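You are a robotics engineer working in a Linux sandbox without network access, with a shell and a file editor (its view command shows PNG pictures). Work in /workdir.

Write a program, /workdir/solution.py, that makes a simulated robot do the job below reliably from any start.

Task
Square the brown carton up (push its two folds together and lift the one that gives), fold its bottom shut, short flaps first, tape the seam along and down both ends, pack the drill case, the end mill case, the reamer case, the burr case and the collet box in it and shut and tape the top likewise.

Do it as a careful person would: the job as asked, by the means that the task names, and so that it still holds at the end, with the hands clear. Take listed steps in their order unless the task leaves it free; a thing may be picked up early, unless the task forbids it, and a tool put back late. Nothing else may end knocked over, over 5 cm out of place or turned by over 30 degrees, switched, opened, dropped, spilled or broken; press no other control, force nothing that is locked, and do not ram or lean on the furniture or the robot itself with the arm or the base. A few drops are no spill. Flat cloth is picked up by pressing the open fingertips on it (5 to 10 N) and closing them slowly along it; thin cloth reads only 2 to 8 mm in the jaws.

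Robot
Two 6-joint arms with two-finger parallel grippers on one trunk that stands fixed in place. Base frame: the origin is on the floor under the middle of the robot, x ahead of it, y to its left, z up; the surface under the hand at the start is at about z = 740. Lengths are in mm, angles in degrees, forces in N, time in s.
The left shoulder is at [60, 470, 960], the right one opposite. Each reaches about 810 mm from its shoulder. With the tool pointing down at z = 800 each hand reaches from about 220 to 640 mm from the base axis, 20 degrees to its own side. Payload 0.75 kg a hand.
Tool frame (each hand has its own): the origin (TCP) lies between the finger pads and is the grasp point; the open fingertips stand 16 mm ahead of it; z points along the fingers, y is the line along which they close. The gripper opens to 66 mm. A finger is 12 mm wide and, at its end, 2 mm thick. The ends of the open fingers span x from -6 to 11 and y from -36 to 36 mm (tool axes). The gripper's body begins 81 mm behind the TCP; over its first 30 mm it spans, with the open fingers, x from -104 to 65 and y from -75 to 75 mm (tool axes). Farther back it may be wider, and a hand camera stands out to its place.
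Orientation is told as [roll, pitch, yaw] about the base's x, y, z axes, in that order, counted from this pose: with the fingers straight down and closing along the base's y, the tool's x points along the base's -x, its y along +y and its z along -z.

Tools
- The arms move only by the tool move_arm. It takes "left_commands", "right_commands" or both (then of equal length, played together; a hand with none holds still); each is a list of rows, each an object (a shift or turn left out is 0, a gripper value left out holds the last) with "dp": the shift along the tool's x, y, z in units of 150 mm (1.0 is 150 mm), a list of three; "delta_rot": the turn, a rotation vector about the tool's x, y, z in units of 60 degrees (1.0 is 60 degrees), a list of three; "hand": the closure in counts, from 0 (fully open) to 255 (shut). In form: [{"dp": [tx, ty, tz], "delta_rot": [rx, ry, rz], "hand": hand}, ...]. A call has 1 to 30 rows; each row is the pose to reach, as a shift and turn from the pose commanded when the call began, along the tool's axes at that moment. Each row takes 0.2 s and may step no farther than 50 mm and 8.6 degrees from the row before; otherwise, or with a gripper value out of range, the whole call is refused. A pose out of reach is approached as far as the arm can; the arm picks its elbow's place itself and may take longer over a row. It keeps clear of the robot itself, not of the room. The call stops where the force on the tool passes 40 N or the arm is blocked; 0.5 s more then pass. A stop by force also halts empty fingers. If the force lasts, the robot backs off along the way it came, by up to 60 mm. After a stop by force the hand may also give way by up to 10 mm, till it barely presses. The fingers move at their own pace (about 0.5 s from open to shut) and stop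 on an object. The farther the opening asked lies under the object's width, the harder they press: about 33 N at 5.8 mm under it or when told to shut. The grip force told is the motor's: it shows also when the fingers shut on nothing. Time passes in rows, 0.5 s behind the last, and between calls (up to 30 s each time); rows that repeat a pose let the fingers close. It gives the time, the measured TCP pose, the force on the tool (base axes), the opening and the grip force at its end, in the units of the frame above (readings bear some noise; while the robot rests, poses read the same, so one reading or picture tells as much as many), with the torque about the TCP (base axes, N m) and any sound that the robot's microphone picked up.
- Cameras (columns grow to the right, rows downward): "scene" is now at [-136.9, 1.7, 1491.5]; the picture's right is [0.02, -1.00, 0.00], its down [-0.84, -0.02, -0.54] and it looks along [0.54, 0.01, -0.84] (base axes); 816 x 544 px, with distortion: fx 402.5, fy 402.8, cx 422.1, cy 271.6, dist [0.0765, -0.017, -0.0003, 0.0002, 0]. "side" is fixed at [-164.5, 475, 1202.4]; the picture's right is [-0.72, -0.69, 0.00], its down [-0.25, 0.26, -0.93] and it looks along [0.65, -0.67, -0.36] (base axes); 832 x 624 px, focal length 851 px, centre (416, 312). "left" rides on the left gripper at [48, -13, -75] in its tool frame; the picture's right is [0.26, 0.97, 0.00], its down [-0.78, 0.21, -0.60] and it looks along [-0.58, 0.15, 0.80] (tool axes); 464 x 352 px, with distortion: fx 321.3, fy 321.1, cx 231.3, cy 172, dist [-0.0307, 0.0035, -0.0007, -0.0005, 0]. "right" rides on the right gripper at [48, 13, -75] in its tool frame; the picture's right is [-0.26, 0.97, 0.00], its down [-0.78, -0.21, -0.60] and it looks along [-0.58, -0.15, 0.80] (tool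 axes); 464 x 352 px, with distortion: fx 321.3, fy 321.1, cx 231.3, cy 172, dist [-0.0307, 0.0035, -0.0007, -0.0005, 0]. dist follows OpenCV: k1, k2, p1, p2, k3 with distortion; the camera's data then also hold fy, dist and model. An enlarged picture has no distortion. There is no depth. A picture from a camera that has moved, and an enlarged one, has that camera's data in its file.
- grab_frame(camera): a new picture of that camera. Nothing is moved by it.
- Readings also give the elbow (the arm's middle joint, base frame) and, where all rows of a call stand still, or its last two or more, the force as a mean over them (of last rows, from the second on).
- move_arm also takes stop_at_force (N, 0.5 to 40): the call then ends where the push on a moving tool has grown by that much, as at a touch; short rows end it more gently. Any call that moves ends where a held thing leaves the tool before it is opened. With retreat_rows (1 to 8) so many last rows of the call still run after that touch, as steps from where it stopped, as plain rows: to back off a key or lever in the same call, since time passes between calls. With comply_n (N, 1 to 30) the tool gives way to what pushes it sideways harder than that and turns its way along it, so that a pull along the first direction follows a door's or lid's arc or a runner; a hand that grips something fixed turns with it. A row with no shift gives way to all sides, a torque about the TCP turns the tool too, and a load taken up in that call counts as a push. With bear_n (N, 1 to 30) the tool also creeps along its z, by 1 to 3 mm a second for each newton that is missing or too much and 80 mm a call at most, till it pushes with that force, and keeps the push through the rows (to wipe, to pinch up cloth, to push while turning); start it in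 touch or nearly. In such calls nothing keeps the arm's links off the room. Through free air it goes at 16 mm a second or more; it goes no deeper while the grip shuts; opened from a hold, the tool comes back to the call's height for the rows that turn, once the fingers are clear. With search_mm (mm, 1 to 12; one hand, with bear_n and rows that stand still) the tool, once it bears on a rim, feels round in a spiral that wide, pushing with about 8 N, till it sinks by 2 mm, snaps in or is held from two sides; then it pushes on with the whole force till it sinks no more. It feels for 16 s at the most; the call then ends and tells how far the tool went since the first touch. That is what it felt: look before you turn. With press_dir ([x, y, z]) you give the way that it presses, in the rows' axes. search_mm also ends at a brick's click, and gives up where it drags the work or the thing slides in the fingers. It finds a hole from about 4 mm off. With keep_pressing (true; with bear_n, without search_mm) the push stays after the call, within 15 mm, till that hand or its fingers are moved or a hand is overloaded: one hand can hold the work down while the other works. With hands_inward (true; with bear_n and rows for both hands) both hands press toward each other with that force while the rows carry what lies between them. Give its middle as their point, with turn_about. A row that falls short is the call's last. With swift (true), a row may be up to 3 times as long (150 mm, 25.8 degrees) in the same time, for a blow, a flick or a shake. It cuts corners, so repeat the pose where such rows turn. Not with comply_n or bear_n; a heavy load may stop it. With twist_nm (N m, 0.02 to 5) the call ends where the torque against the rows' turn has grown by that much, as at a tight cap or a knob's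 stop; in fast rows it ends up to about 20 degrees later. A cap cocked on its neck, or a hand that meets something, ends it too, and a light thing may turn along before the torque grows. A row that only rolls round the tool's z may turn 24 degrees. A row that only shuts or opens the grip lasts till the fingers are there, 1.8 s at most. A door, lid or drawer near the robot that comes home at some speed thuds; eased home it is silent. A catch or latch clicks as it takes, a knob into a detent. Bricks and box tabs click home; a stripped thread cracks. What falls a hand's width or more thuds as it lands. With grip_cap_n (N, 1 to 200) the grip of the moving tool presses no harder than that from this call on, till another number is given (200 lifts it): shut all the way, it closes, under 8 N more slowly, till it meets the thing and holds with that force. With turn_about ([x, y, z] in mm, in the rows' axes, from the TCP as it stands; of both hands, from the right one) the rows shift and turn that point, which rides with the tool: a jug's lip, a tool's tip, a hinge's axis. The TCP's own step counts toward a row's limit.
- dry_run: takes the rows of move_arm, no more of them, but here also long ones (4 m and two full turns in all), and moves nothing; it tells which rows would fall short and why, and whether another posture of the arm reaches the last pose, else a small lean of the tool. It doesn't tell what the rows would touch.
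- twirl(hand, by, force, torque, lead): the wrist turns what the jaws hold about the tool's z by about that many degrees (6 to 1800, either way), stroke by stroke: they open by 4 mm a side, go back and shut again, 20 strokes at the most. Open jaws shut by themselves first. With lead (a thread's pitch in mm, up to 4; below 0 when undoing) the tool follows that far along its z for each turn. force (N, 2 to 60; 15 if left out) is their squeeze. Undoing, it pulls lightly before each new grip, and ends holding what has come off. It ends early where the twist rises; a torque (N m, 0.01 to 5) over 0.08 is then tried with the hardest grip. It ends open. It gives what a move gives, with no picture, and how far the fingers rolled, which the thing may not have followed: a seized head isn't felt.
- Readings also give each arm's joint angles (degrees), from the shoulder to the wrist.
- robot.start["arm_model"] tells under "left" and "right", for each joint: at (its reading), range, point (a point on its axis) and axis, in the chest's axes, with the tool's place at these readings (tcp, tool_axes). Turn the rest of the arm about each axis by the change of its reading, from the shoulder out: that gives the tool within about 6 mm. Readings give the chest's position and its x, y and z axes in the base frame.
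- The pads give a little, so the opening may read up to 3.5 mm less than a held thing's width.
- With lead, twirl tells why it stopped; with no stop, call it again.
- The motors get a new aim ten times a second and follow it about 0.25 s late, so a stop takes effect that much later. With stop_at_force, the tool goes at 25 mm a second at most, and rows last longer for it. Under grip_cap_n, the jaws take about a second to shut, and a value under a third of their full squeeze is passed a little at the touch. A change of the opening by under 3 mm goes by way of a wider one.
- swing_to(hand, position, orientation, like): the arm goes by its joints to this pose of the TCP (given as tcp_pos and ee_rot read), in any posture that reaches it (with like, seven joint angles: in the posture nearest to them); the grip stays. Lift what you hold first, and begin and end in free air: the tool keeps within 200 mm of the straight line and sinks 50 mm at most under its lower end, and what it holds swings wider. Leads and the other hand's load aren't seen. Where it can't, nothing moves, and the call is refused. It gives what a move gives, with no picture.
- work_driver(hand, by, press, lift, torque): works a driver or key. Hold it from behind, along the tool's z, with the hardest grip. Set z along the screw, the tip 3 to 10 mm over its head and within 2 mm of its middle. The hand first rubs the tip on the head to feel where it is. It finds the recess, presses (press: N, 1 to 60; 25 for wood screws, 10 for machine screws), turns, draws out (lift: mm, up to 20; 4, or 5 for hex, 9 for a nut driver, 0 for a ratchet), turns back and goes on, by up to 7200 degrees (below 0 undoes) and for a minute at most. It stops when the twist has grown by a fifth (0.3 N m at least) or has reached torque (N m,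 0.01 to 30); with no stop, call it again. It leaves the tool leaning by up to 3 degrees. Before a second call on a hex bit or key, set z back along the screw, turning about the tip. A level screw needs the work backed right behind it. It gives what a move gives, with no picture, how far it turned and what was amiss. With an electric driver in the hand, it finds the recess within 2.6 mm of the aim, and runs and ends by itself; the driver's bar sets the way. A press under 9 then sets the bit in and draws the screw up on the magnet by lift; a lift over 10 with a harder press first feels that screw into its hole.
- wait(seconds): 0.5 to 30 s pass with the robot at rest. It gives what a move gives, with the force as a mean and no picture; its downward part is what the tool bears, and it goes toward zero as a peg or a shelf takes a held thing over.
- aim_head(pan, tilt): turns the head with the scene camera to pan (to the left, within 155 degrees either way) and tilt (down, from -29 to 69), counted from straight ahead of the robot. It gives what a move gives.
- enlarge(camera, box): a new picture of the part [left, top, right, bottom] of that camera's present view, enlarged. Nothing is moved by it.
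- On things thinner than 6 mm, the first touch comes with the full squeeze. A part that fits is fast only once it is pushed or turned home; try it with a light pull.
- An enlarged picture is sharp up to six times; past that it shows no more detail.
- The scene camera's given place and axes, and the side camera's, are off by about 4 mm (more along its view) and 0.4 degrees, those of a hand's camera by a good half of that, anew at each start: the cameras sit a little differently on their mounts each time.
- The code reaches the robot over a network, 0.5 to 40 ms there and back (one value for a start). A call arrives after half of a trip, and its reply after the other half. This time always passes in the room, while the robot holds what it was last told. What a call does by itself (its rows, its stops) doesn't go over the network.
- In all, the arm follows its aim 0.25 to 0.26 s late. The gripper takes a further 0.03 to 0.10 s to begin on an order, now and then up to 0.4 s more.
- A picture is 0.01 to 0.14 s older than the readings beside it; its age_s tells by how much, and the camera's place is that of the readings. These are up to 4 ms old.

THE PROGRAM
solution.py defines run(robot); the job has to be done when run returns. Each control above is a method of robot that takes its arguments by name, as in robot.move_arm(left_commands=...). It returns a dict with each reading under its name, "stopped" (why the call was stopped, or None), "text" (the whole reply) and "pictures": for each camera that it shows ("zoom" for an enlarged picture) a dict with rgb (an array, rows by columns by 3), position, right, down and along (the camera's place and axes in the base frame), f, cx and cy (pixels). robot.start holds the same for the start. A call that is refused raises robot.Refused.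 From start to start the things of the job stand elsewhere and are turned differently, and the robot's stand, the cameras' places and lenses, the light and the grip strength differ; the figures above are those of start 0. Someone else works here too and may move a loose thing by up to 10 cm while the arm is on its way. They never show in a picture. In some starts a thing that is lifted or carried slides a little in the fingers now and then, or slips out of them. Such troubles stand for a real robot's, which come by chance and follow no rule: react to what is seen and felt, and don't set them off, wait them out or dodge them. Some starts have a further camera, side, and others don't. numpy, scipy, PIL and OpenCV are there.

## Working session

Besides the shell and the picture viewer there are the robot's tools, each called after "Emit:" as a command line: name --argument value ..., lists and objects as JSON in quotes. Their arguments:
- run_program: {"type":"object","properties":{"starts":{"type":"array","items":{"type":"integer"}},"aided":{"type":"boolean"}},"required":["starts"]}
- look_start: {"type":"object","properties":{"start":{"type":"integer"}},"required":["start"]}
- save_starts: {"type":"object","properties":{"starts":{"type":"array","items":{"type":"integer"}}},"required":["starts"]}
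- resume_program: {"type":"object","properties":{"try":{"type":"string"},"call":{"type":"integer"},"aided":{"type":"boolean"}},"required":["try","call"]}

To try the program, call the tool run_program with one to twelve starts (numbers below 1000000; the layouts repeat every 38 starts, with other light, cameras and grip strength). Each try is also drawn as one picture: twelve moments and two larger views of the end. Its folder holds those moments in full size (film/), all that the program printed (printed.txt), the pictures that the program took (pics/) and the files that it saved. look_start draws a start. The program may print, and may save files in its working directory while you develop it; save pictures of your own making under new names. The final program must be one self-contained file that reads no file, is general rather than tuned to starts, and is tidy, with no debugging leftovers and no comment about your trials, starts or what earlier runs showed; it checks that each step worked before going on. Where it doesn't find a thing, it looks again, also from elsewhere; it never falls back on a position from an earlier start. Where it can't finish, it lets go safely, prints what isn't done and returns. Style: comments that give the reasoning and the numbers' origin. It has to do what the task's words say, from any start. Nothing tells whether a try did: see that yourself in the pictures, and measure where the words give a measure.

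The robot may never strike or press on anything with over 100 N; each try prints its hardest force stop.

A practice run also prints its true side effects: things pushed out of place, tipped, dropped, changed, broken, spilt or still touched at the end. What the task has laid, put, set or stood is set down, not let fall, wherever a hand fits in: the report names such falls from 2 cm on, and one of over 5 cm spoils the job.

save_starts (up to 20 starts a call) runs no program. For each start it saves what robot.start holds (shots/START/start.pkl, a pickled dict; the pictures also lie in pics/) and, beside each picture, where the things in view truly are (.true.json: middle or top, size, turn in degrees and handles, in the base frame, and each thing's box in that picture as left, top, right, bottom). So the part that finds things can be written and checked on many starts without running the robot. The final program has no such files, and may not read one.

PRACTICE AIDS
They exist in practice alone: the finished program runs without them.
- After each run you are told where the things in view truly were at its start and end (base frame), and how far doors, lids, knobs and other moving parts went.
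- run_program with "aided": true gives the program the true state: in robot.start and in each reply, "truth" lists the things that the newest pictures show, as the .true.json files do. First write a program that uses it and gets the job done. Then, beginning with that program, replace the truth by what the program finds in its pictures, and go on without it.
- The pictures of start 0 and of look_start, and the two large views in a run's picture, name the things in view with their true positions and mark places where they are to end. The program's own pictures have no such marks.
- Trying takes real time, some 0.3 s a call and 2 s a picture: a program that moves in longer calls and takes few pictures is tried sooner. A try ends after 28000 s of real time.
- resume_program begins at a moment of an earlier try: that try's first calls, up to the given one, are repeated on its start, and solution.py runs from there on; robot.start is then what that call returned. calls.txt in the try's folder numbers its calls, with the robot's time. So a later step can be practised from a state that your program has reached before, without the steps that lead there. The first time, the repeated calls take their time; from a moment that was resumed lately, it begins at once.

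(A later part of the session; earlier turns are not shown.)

```bash
cd /workdir; cat src/g_job.py src/d_eyes.py
```

```text
# ---------------------------------------------------------------------------------------------
# The job

def moved(before, after, limit=12):
    """Whether two sightings (x, y, yaw, ...) differ by more than sightings do."""
    return np.hypot(*np.subtract(after[:2], before[:2])) > limit or abs(wrap(after[2] - before[2])) > 8


class Job:
    """Each step begins with a look and ends with a check, so that it can be tried again."""

    def __init__(self, robot):
        self.motion = Motion(robot)
        self.eyes = Eyes(self.motion)
        self.layout = self.flat = self.drag = self.lying = self.carton = self.gun = self.grip = None

    # Looking

    def look_at_case(self, name, near=vec(460, 80, 0), width=800):
        point = vec(*near[:2], TABLE)
        return self.eyes.search(name, lambda view: find_case(view, name, point), point, width)

    def look_at_gun(self, near, width=550):
        return self.eyes.search('tape gun', find_gun, vec(*near[:2], GUN_HEIGHT), width)

    def look_for(self, find, guess, height):
        return self.eyes.search('carton', lambda view: find(view, self.eyes.card(view), guess),
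                                vec(*guess[:2], height), 560)

    def look_at_flat(self):
        self.flat = self.look_for(find_flat_again, self.flat, TABLE)
        return self.flat

    def look_at_lying(self):
        self.lying = self.look_for(find_lying, self.lying, TABLE + SHORT / 2)
        return self.lying

    def look(self, **expected):
        self.carton = self.look_for(find_standing, self.carton._replace(**expected), self.carton.height - 40)
        return self.carton

    def approach(self, look, route, jaws):
        """Bring the hands to the start of a route over a thing. It may have been moved meanwhile,
        so look again from there; the first, unhindered look counts if the two agree."""
        found = look()
        for _ in range(3):
            self.motion.begin(route(found), jaws)
            if not moved(found, look()):
                return found
            self.motion.rest(*HANDS)
            found = look()
        raise Trouble('the work does not stay in its place')

    def survey(self):
        motion, eyes = self.motion, self.eyes
        motion.glide({hand: [motion.folded(hand), REST[hand]] for hand in HANDS})
        eyes.calibrate()
        cases = {name: self.look_at_case(name) for name in CASES}
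        self.flat = eyes.search('flat carton', find_flat, vec(420, -270, TABLE), 800)
        self.gun = self.look_at_gun(vec(480, -570), 750)
        table = eyes.map_table([placed(block(size * Z / 2, size), cases[name]) for name, (_, size) in CASES.items()]
                               + [placed(block(*part), self.gun, GUN_HEIGHT) for part in GUN_SHAPE]
                               + [placed(SHEET, self.flat)])
        fixed = [PLATE] + gun_boxes(self.gun) + table.behind()
        self.drag = plan_drag(self.flat, fixed)
        self.layout = Layout(table, fixed, traffic(self.drag, self.gun))
        self.layout.cases = cases

    # The cases

    def pick(self, name, hand, grasp, height):
        """Take a case and lift it. The hand's camera has the last look, from a little behind."""
        motion, cases, width = self.motion, self.layout.cases, CASES[name][1][1]
        place = cases[name]
        pose = on_table(name, grasp, place)
        hover = shifted(lifting(hand, pose, 80)[-1], -45 * heading(place[2] + grasp.turn))
        if ease(hand, hover, width + 16, self.layout.fixed) < 0:
            hover = lifting(hand, pose, 100)[-1]
        motion.travel({hand: postures(hand, hover)[0][0]}, {hand: width + 16})
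        motion.trim(hand)
        seen = find_case(self.eyes.hand_view(hand), name, vec(*place[:2], TABLE))
        if seen is None:
            motion.rest(hand)
            seen = self.look_at_case(name, place, 400)
            motion.travel({hand: postures(hand, hover)[0][0]})
        period = 360 / len(grasps(name, packing=True))
        cases[name] = seen = vec(*seen[:2], place[2] + wrap(seen[2] - place[2], period))
        if moved(place, seen * (1, 1, 0) + place * Z):
            raise Trouble(f'the {name} has been moved')
        path = lifting(hand, on_table(name, grasp, seen), height)
        motion.move(hand, path[1])
        motion.settle(hand)
        motion.move(hand, path[0], step=10)
        motion.grip({hand: 0}, grip_cap_n=200)
        self.check_held(name, hand)
        motion.move(hand, *path[1:], step=20)
        self.check_held(name, hand)

    def check_held(self, name, hand):
        if not -6 < self.motion.opening(hand) - CASES[name][1][1] < 4:
            raise Trouble(f'the {name} is not squarely in the jaws ({self.motion.opening(hand)} mm)')

    def set_down(self, name, hand, path, opening):
        """Carry the case to the first pose of a path, and on till it bears on what is under it."""
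        motion = self.motion
        motion.glide({hand: [postures(hand, path[0])[0][0]]})
        motion.trim(hand)
        motion.move(hand, *path[1:-1], step=15)
        motion.settle(hand)
        self.check_held(name, hand)
        motion.move(hand, path[-1]._replace(push=-1.5 * Z), step=6)
        motion.grip({hand: CASES[name][1][1] + opening})
        motion.move(hand, *path[-2::-1], step=20)
        motion.rest(hand)

    def park(self):
        """Move one case that lies in the way; tells whether there was one."""
        layout, flat = self.layout, Box(vec(*self.flat[:2], TABLE), rot(Z, self.flat[2]), vec(175, 123, 12))
        names, fixed = layout.in_the_way(), layout.fixed
        layout.fixed = fixed + [flat]
        name, move = next(((name, move) for name in names if (move := layout.parking(name))), (None, None))
        layout.fixed = fixed
        if names and not move:
            raise Trouble(f'there is no room to move the {names[0]} out of the way')
        if move:
            hand, grasp, place = move
            self.pick(name, hand, grasp, 100)
            self.set_down(name, hand, lifting(hand, on_table(name, grasp, place), 100)[::-1], 16)
            layout.cases[name] = self.look_at_case(name, place, 400)
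        return bool(move)

    def clear_table(self):
        for _ in range(3 * len(CASES)):
            if not self.park():
                return
        raise Trouble('the cases could not be moved out of the way')

    def pack(self, name):
        carton, layout = self.look(), self.layout
        point = vec(*layout.cases[name][:2], TABLE)
        seen = find_case(self.eyes.view(point, 400), name, point)
        if seen is not None:                # else the carton hides it from the head
            layout.cases[name] = seen
        room, hand, grasp = layout.packing(name, layout.cases[name], carton)
        if room < -8:
            raise Trouble(f'the {name} cannot be taken from where it lies')
        self.pick(name, hand, grasp, 190)
        self.set_down(name, hand, [in_carton(name, grasp, carton, *how)
                                   for how in ((175, 0), (60, 0.8), (30, 1), (0, 1))], 8)
        del layout.cases[name]

    # The carton

    def place_flat(self):
        """Drag the flat carton under the open right fingertips, pressed on with 6 N."""
        motion, end = self.motion, self.drag[-1]

        def places(start):
            start = vec(*start[:2], wrap(start[2] + 90) - 90)
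            return stirred(start, self.drag[1], end)

        start = self.approach(self.look_at_flat, lambda start: {
            RIGHT: [pressing_flat(start, 70)] + [pressing_flat(place) for place in places(start)]}, {RIGHT: 66})
        motion.move(RIGHT, pressing_flat(start, 15))
        motion.settle(RIGHT)
        motion.move(RIGHT, *(pressing_flat(place, push=6) for place in places(start)), step=8, turn=2)
        motion.move(RIGHT, pressing_flat(end), pressing_flat(end, 70))
        motion.rest(RIGHT)
        self.flat = self.eyes.search('flat carton', find_flat, vec(*end[:2], TABLE), 560)
        if moved(end, self.flat, 20):
            raise Trouble('the flat carton did not follow the fingers')

    def square_up(self):
        """Push the folds together till the right one gives, lift it, and take the carton as far
        past square as it springs back."""
        motion = self.motion

        def beside(place, height):
            left, right = squaring(place, 0)
            return shifted(left, height * Z), shifted(right, 22 * heading(place[2]) + max(height, 4.5) * Z)

        # Angle and push: the fold gives at 14 N, and the push is eased as the leverage grows.
        rise = [(2, 6), (3, 12), (5, 14), (10, 14), (20, 12), (35, 8), (50, 6), (65, 5), (80, 4), (95, 3)]
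        place = self.approach(self.look_at_flat, lambda place: by_hand(
            [beside(place, 80)] + [squaring(place, angle) for angle, _ in rise]), {LEFT: 0, RIGHT: 0})
        way = heading(place[2])
        motion.both(beside(place, 20))
        motion.settle(*HANDS)
        motion.both(beside(place, 0), step=5)
        motion.lift(RIGHT, -22 * way, step=5)
        motion.both(*(squaring(place, *how) for how in rise), step=8)
        # From here the right fingertips' friction holds the carton, and the left make way.
        motion.move(RIGHT, squaring(place, 98, inward=8)[1])
        motion.move(LEFT, *(shifted(motion.goal(LEFT), up * Z - back * way) for back, up in ((30, 15), (150, 165))))
        motion.move(RIGHT, *(squaring(place, angle, inward=inward)[1] for angle, inward in (
            (106, 6), (114, 4.5), (122, 3), (130, 1), (137, 1), (125, 1), (112, 1), (100, 1),
            (90, -2), (80, -2), (70, -2))), step=10)
        motion.lift(RIGHT, 50 * way + 30 * Z)
        motion.rest(*HANDS)
        self.lying = vec(*(vec(*place[:2], 0) - 70 * way)[:2], place[2], 11)
        if abs(self.look_at_lying()[3]) > 25:
            raise Trouble('the carton has not stayed square')

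    def stand_up(self):
        """Turn the carton onto its top flaps, so that its bottom is uppermost."""
        motion, high = self.motion, vec(*FOLDING[:2], TABLE + 165)

        def route(lying):
            middle, yaw = lying_middle(lying), lying[2] + 180
            way = [standing_up(middle + 120 * Z, yaw, 0, gap=70), standing_up(middle, yaw, 0, gap=25),
                   standing_up(middle, yaw, 0), standing_up(middle, yaw, 0, 10)]
            way += [standing_up(middle + k * (high - middle), yaw, roll, 10)
                    for k, roll in ((0.3, 5), (0.6, 15), (1, 45))]
            return way + [standing_up(high, yaw + k * wrap(FOLDING.yaw - yaw), 45 + 45 * k, 10)
                          for k in (0.25, 0.5, 0.75, 1)]

        way = route(self.approach(self.look_at_lying, lambda lying: by_hand(route(lying)), {LEFT: 60, RIGHT: 0}))
        motion.both(way[1])
        motion.settle(*HANDS)
        motion.both(*way[2:4], step=8)
        motion.both(*way[4:], step=12, turn=4)
        middle = FOLDING.rim - 50 * Z
        motion.both(*(standing_up(middle, FOLDING.yaw, 90, *how) for how in ((10, 0), (0, 3), (0, 20))), step=8)
        left, right = standing_up(middle + 168 * Z, FOLDING.yaw, 90, gap=45)
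        motion.both((tip_at(tip_of(left), rot(FOLDING.across, -35) @ left.R), right))
        motion.rest(*HANDS)
        self.carton = FOLDING
        self.look()

    def fold_short_flaps(self, depth, seconds):
        """Bend both short flaps in at once and press them down inside, since a crease keeps only
        part of its bend. In the empty carton the jaws then pinch each against its wall."""
        motion = self.motion
        arc = [(48 * sin(angle) - 4 * cos(angle), 48 * cos(angle)) for angle in range(0, 91, 15)]
        way = [(-40, 110), (-22, 48), *arc, (44, -18), (36, -depth)]
        carton = self.approach(self.look, lambda carton: by_hand(short_flaps(carton, *how) for how in way),
                               {LEFT: 56, RIGHT: 56})
        motion.both(short_flaps(carton, *way[1]))
        motion.settle(*HANDS)
        motion.both(*(short_flaps(carton, *how) for how in way[2:]), step=8)
        if carton.height == ON_FLAPS:
            for _ in range(2):
                # The jaws' gap at which the flap stands 19 degrees off its wall.
                motion.grip({hand: 3.5 + 0.34 * (carton.height - 3 - tip_of(motion.pose(hand))[2])
                             for hand in HANDS}, grip_cap_n=15, loose=True)
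        motion.call('wait', seconds=seconds)
        motion.grip({LEFT: 56, RIGHT: 56}, grip_cap_n=200, loose=True)
        motion.both(*(short_flaps(carton, *how) for how in ((40, 0), (30, 60), (-30, 110))), step=15)
        motion.rest(*HANDS)
        self.look(flaps=(70, 70) + carton.flaps[2:])

    def fold_long_flaps(self):
        """Bend both long flaps in at once; the left hand then keeps them down alone."""
        motion = self.motion

        def first(carton):
            return min(0, min(carton.flaps[2:]) - 25) if min(carton.flaps[2:]) < -20 else 0

        def route(carton):
            near = long_flaps(carton, first(carton), gap=20, beyond=40)
            return ([[shifted(pose, 50 * Z) for pose in near], near,
                     long_flaps(carton, first(carton), gap=20 if first(carton) == 0 else 0)]
                    + [long_flaps(carton, angle) for angle in (0, 45, 90)] + [long_flaps(carton, 90, roll=0)])

        carton = self.carton = self.approach(self.look, lambda carton: by_hand(route(carton)), {LEFT: 60, RIGHT: 0})
        motion.both(*route(carton)[1:3])
        motion.settle(*HANDS)
        pushes = motion.bend(partial(long_flaps, carton), np.arange(90, first(carton), -10)[::-1], vec(4, 4))
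        motion.move(LEFT, *(long_flaps(carton, 90, pushes + 3, roll=roll)[0] for roll in (-40, -20, 0)), turn=4)
        motion.lift(RIGHT, 80 * Z + 40 * carton.across)
        motion.rest(RIGHT)

    # The tape gun

    def fetch_gun(self):
        motion = self.motion
        self.gun = self.approach(lambda: self.look_at_gun(self.gun), lambda place: {
            RIGHT: [shifted(on_gun(place), height * Z) for height in (110, 0)]}, {RIGHT: 50})
        pose = on_gun(self.gun)
        motion.move(RIGHT, shifted(pose, 40 * Z))
        motion.settle(RIGHT)
        motion.move(RIGHT, pose, step=10)
        motion.grip({RIGHT: 0}, grip_cap_n=200)
        if not 17 < motion.opening(RIGHT) < 28:
            raise Trouble(f'the gun\'s handle is not squarely in the jaws ({motion.opening(RIGHT)} mm)')
        self.grip = gun_grip(50)
        motion.arms[RIGHT].load = GUN_WEIGHT, self.grip.R.T @ vec(80, 10, 0)
        motion.move(RIGHT, shifted(pose, 40 * Z), step=8)
        motion.move(RIGHT, shifted(pose, 110 * Z))

    def roller(self):
        """Where the gun's roller is: along the seam, and over the rim."""
        pose = self.motion.pose(RIGHT)
        point = pose.p + pose.R @ self.grip.R.T @ (ROLLER - self.grip.p) - self.carton.rim
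        return point @ self.carton.along, point[2]

    def roll(self, *way, step=6):
        self.motion.move(RIGHT, *(gunning(self.carton, self.grip, *how) for how in way), step=step, turn=3)

    def look_at_grip(self):
        motion = self.motion
        pose = motion.pose(RIGHT)
        grip = find_grip(self.eyes.view(pose.p - 40 * Z, 500), pose, self.grip)
        if grip is None or not 17 < motion.opening(RIGHT) < 28:
            raise Trouble('the gun is not squarely in the hand')
        self.grip = grip

    def steady_carton(self):
        """The left fingertips press on the far long flap, beside the gun's way."""
        motion, carton = self.motion, self.carton
        press = tip_at(carton.rim + 10 * carton.along - 55 * carton.across + 2 * Z,
                       leaning(-heading(carton.yaw - 55), 40, -90))
        motion.lift(LEFT, 30 * Z + 10 * carton.along)
        motion.move(LEFT, shifted(press, 35 * Z), jaw=0)
        motion.move(LEFT, press, press._replace(push=-12 * Z), step=10)

    def lay_strip(self, halfway):
        """Press the tape on 58 mm down the right end, and roll up, along the seam and down the
        left end. The roller's radius is 14 mm. The tape sticks only where the roller bears on
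        it, so the push turns slowly round each edge. Tells whether the strip stayed whole."""
        motion = self.motion
        self.roll((-170, 20, 285), step=20)
        self.look_at_grip()
        self.roll((-150, -55, 282), step=20)
        motion.settle(RIGHT)
        motion.heard = ''
        self.roll((-135, -58, 282), (-116, -58, 282), (-116, -58, 282, (7, 0)), (-116, -25, 282, (7, 2)))
        self.roll((-116, 2, 282, (6, 3)), (-115, 14, 282, (5, 2)), (-109, 18, 281, (4, 0)),
                  (-101, 16, 280, (3, -4)), (-88, 14, 279, (3, -7)), step=3)
        self.roll((-20, 14, 276, (3, -8)))
        along, level = self.roller()
        if along < -45:
            raise Trouble('the roller did not get over the first edge')
        halfway()
        self.roll(*((along, level, tilt, (3, -8)) for along, tilt in ((20, 262), (45, 235), (65, 208))))
        # The far edge is felt: the roller drops over it.
        level = self.roller()[1]
        for along in range(69, 140, 4):
            self.roll((along, level, 208, (3, -8)))
            if self.roller()[1] < level - 7:
                break
        else:
            raise Trouble('the roller did not drop over the far edge')
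        self.roll(*((along, level - down, 208, (push, -6))
                    for down, push in ((8, 1), (14, -1), (20, -3), (58, -3.5))), step=3)
        whole = 'rip' in motion.heard and 'snap' not in motion.heard
        # Tilted and drawn away, the gun cuts the tape.
        along, height = self.roller()
        self.roll((along + 10, height, 222), (along + 45, height + 5, 250))
        self.roll((150, 60, 255), step=20)
        return whole

    def tape(self):
        """Once the tape holds the flaps, the left hand leaves the seam. A strip that has a gap
        gets another on top."""
        motion = self.motion
        motion.travel({RIGHT: postures(RIGHT, gunning(self.carton, self.grip, -170, 20, 285))[0][0]})
        for halfway in (self.steady_carton, lambda: None, lambda: None):
            whole = self.lay_strip(halfway)
            self.roll((0, 70, 275), (-130, 60, 285))
            if whole:
                break
        motion.lift(LEFT, 40 * Z)
        motion.rest(LEFT)

    def return_gun(self):
        motion, pose = self.motion, on_gun(self.gun)
        motion.travel({RIGHT: postures(RIGHT, shifted(pose, 110 * Z))[0][0]})
        motion.move(RIGHT, shifted(pose, 40 * Z))
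        motion.settle(RIGHT)
        motion.move(RIGHT, shifted(pose, 12 * Z), step=5)
        motion.arms[RIGHT].load = 0.0, NONE
        motion.move(RIGHT, pose, step=3)
        motion.grip({RIGHT: 50})
        motion.lift(RIGHT, 30 * Z - 50 * pose.R[:, 2])
        motion.rest(RIGHT)

    def turn_over(self):
        """Turn the carton onto its taped bottom, at the place for packing."""
        motion, high = self.motion, vec(*(FOLDING.rim + PACKING.rim)[:2] / 2, TABLE + 175)

        def route(carton):
            middle, yaw = carton.rim - DEPTH / 2 * Z, carton.yaw
            way = [turning_over(middle + 120 * Z, yaw, 180, gap=60), turning_over(middle, yaw, 180, gap=25),
                   turning_over(middle, yaw, 180), turning_over(middle, yaw, 180, 10),
                   turning_over(vec(*middle[:2], high[2]), yaw, 180, 10)]
            way += [turning_over(high, np.interp(roll, [120, 180], [PACKING.yaw, yaw]), roll, 10)
                    for roll in range(160, -1, -20)]
            return way + [turning_over(PACKING.rim - 8 * Z, PACKING.yaw, 0, 10)]

        self.carton = self.carton._replace(flaps=(90,) * 4)
        way = route(self.approach(self.look, lambda carton: by_hand(route(carton)), {LEFT: 60, RIGHT: 0}))
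        motion.both(way[1])
        motion.settle(*HANDS)
        motion.both(*way[2:4], step=8)
        motion.both(*way[4:], step=12, turn=4)
        self.leave(PACKING)
        self.carton = PACKING
        self.look(flaps=(0,) * 4)

    def leave(self, carton):
        middle = carton.rim - DEPTH / 2 * Z
        self.motion.both(turning_over(middle, carton.yaw, 0, 10), step=6)
        self.motion.both(*(turning_over(middle + 4 * Z, carton.yaw, 0, gap=gap) for gap in (3, 25)), step=8)
        self.motion.both(turning_over(middle + 180 * Z, carton.yaw, 0, gap=45))
        self.motion.rest(*HANDS)

    def spread_long_flaps(self):
        """Bend the long flaps outward, so that a hand fits in. Each hand pushes the harder the
        more it trails, which keeps the two in balance and the carton in its place."""
        motion = self.motion

        def route(carton):
            return ([spreading(carton, 0, gap=10, beyond=beyond) for beyond in (53, 0)]
                    + [spreading(carton, angle) for angle in range(0, 121, 15)])

        carton = self.approach(self.look, lambda carton: by_hand(route(carton)), {LEFT: 0, RIGHT: 64})
        motion.both(route(carton)[1])
        motion.bend(partial(spreading, carton), range(10, 116, 15), vec(4, 4))
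        motion.call('wait', seconds=3)
        motion.both(*(spreading(carton, angle, gap=5) for angle in (100, 80, 60)),
                    spreading(carton, 30, gap=10, beyond=73), step=12)
        motion.rest(*HANDS)
        self.look(flaps=PACKING.flaps)

    def slide_back(self):
        """Slide the packed carton between the hands to the place for folding."""
        motion, goal = self.motion, FOLDING._replace(height=UPRIGHT)

        def route(carton):
            middle, yaw = carton.rim - DEPTH / 2 * Z, carton.yaw
            way = [turning_over(middle + 160 * Z, yaw, 0, gap=50), turning_over(middle, yaw, 0, gap=25),
                   turning_over(middle, yaw, 0), turning_over(middle, yaw, 0, 10)]
            return way + [turning_over(middle + k * (goal.rim - carton.rim), yaw + k * (goal.yaw - yaw), 0, 10)
                          for k in (0.25, 0.5, 0.75, 1)]

        way = route(self.approach(self.look, lambda carton: by_hand(route(carton)), {LEFT: 60, RIGHT: 0}))
        motion.both(way[1])
        motion.settle(*HANDS)
        motion.both(*way[2:], step=8, turn=3)
        self.leave(goal)
        self.look(x=goal.x, y=goal.y, yaw=goal.yaw)

    def steps(self):
        sealing = [(self.fold_long_flaps,), (self.fetch_gun,), (self.tape,), (self.return_gun,)]
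        return [(self.survey,), (self.clear_table,), (self.place_flat,), (self.square_up,), (self.stand_up,),
                (self.fold_short_flaps, 36, 1), *sealing, (self.turn_over,), (self.spread_long_flaps,),
                *((self.pack, name) for name in CASES), (self.slide_back,), (self.fold_short_flaps, 30, 25), *sealing]


# ---------------------------------------------------------------------------------------------
# Looking

# Pan and tilt of the head: the first shows the whole table, the others are for looking again.
HEAD = [(-8, 50), (12, 54), (-30, 48)]
WHOLE_TABLE = vec(450, -150, TABLE), 1500

# Postures in which the head's camera sees both open fingers against the table: the place of the
# fingertips, the heading, lean and roll of `leaning`, and which way the wrist is bent. Of many
# such, these leave the least doubt about the joints' zeros (under 2 mm at the fingertips).
SHOWINGS = {LEFT: [(290, 110, 890, -40, 80, 30, 0), (430, 40, 880, -100, 40, 180, 0),
                   (280, 140, 880, -150, 30, -30, 0), (300, 140, 930, -110, 80, 60, 0),
                   (330, 20, 980, -40, 90, 60, 0), (390, 30, 840, -120, 40, 0, 1)],
            RIGHT: [(300, -440, 860, 60, 60, 0, 0), (350, -300, 980, 10, 90, 0, 0),
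                    (280, -120, 940, 90, 80, 180, 0), (430, -140, 850, 60, 60, 0, 1),
                    (320, -370, 950, 60, 90, 120, 1), (430, -200, 850, 130, 30, -150, 1)]}

# How far the camera's place and axes (as told) and each arm's joint zeros (as measured) may be off.
DOUBT = np.r_[4, 4, 6, 0.4, 0.4, 0.4, [1, 0.5, 0.8, 2, 2, 2.5] * 2]


class Eyes:
    """The head's camera, brought into agreement with the arms, and the hands' cameras."""

    def __init__(self, motion):
        self.motion, self.mounting, self.white = motion, np.zeros(6), None
        self.head = self.whole = self.backdrop = None
        self.sizes = {hand: motion.robot.start['pictures'][hand]['rgb'].shape[1::-1] for hand in HANDS}

    def aim(self, head):
        if head != self.head:
            self.motion.call('aim_head', pan=head[0], tilt=head[1])
            self.whole = self.motion.call('grab_frame', camera='scene')['pictures']['scene']
            self.head = head

    def view(self, point, width, head=HEAD[0]):
        """A picture from the head of about `width` mm round a point."""
        self.aim(head)
        whole = View(self.whole, vec(0, 0, 255))
        size = vec(*whole.shape[::-1])
        part = size * min(1, width * whole.scale(point) / size[0])
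        corner = np.clip(whole.pixels(point)[0] - part / 2, 0, size - part)
        box = np.int32([*corner, *(corner + part)]).tolist()
        view = View(self.motion.call('enlarge', camera='scene', box=box)['pictures']['zoom'], self.white)
        self.white = view.white
        return view.remounted(self.mounting)

    def hand_view(self, hand):
        """A picture from a hand, placed where the hand truly is."""
        view = View(self.motion.call('enlarge', camera=hand, box=[0, 0, *self.sizes[hand]])['pictures']['zoom'])
        q = self.motion.joints(hand)
        true, read = (chain(hand, angles)[0] for angles in (q, q - self.motion.arms[hand].zero))
        turn = true.R @ read.R.T
        view.position, view.frame = true.p + turn @ (view.position - read.p), turn @ view.frame
        return view

    def calibrate(self):
        """Show the fingers to the head's camera, and find the camera's error and the joints'
        zeros that put them where they were seen."""
        motion, sightings, empty = self.motion, [], self.view(*WHOLE_TABLE)
        for pair in zip(*SHOWINGS.values()):
            motion.travel({hand: postures(hand, tip_at(vec(x, y, z), leaning(heading(way), lean, roll)))[0][bent]
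                           for hand, (x, y, z, way, lean, roll, bent) in zip(HANDS, pair)},
                          {LEFT: 66, RIGHT: 66})
            for hand in HANDS:
                view = self.view(tip_of(motion.pose(hand)), 300)
                sightings += [(hand, motion.joints(hand), view, side, pixel)
                              for side, pixel in find_tips(view, motion.pose(hand), empty).items()]
        motion.rest(*HANDS)

        def misses(errors):
            zeros, rows = dict(zip(HANDS, errors[6:].reshape(2, 6))), []
            for hand, q, view, side, pixel in sightings:
                end = tip_of(chain(hand, q + zeros[hand])[0], side)
                rows.append((view.remounted(errors[:6]).pixels(end)[0] - pixel) / view.scale(end))
            return np.reshape(rows, (-1, 2))

        # A fingertip is found within about 1 mm; a wrong find loses its weight round by round.
        errors, weights = np.zeros(18), np.ones(len(sightings))
        for tolerance in (8, 4, 2.5, 2.5):
            errors = least_squares(lambda x: np.r_[(misses(x).T * weights).ravel(), x / DOUBT], errors).x
            weights = 1 / (1 + np.sum(misses(errors) ** 2, axis=1) / tolerance ** 2)
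        for hand, zero in zip(HANDS, errors[6:].reshape(2, 6)):
            if sum(weight > 0.5 for weight, seen in zip(weights, sightings) if seen[0] == hand) < 6:
                raise Trouble(f'the {hand} fingers were not seen well enough to aim them')
            motion.set_zero(hand, zero)
        self.mounting = errors[:6]
        return misses(errors)

    def search(self, name, find, point, width):
        """Look near a point, then more widely and with the head turned elsewhere."""
        looks = [(point, width, HEAD[0]), (point, width + 300, HEAD[0])]
        looks += [(vec(450, y, TABLE), 800, head) for head in HEAD for y in (150, -200, -550)]
        for look in looks:
            found = find(self.view(*look))
            if found is not None:
                return found
        raise Trouble(f'the {name} was not found')

    def map_table(self, things):
        """Map the table, and note the card-coloured drawings behind it."""
        view = self.view(*WHOLE_TABLE)
        card = np.uint8(view.coloured('card') > 0.2) & ~cv2.dilate(view.outline(*things), np.ones((15, 15)))
        self.backdrop = view, cv2.dilate(card, np.ones((5, 5)))
        return TableMap(view, things)

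    def card(self, view):
        """Evidence for the carton alone: none from the drawings, the tape or the orange case."""
        evidence = view.evidence('card')
        doubtful = np.maximum(view.taken_over(*self.backdrop), ramp(view.strength, 0.5, 0.65))
        return np.float32(np.where(evidence > 0, evidence * (1 - doubtful), evidence))
```

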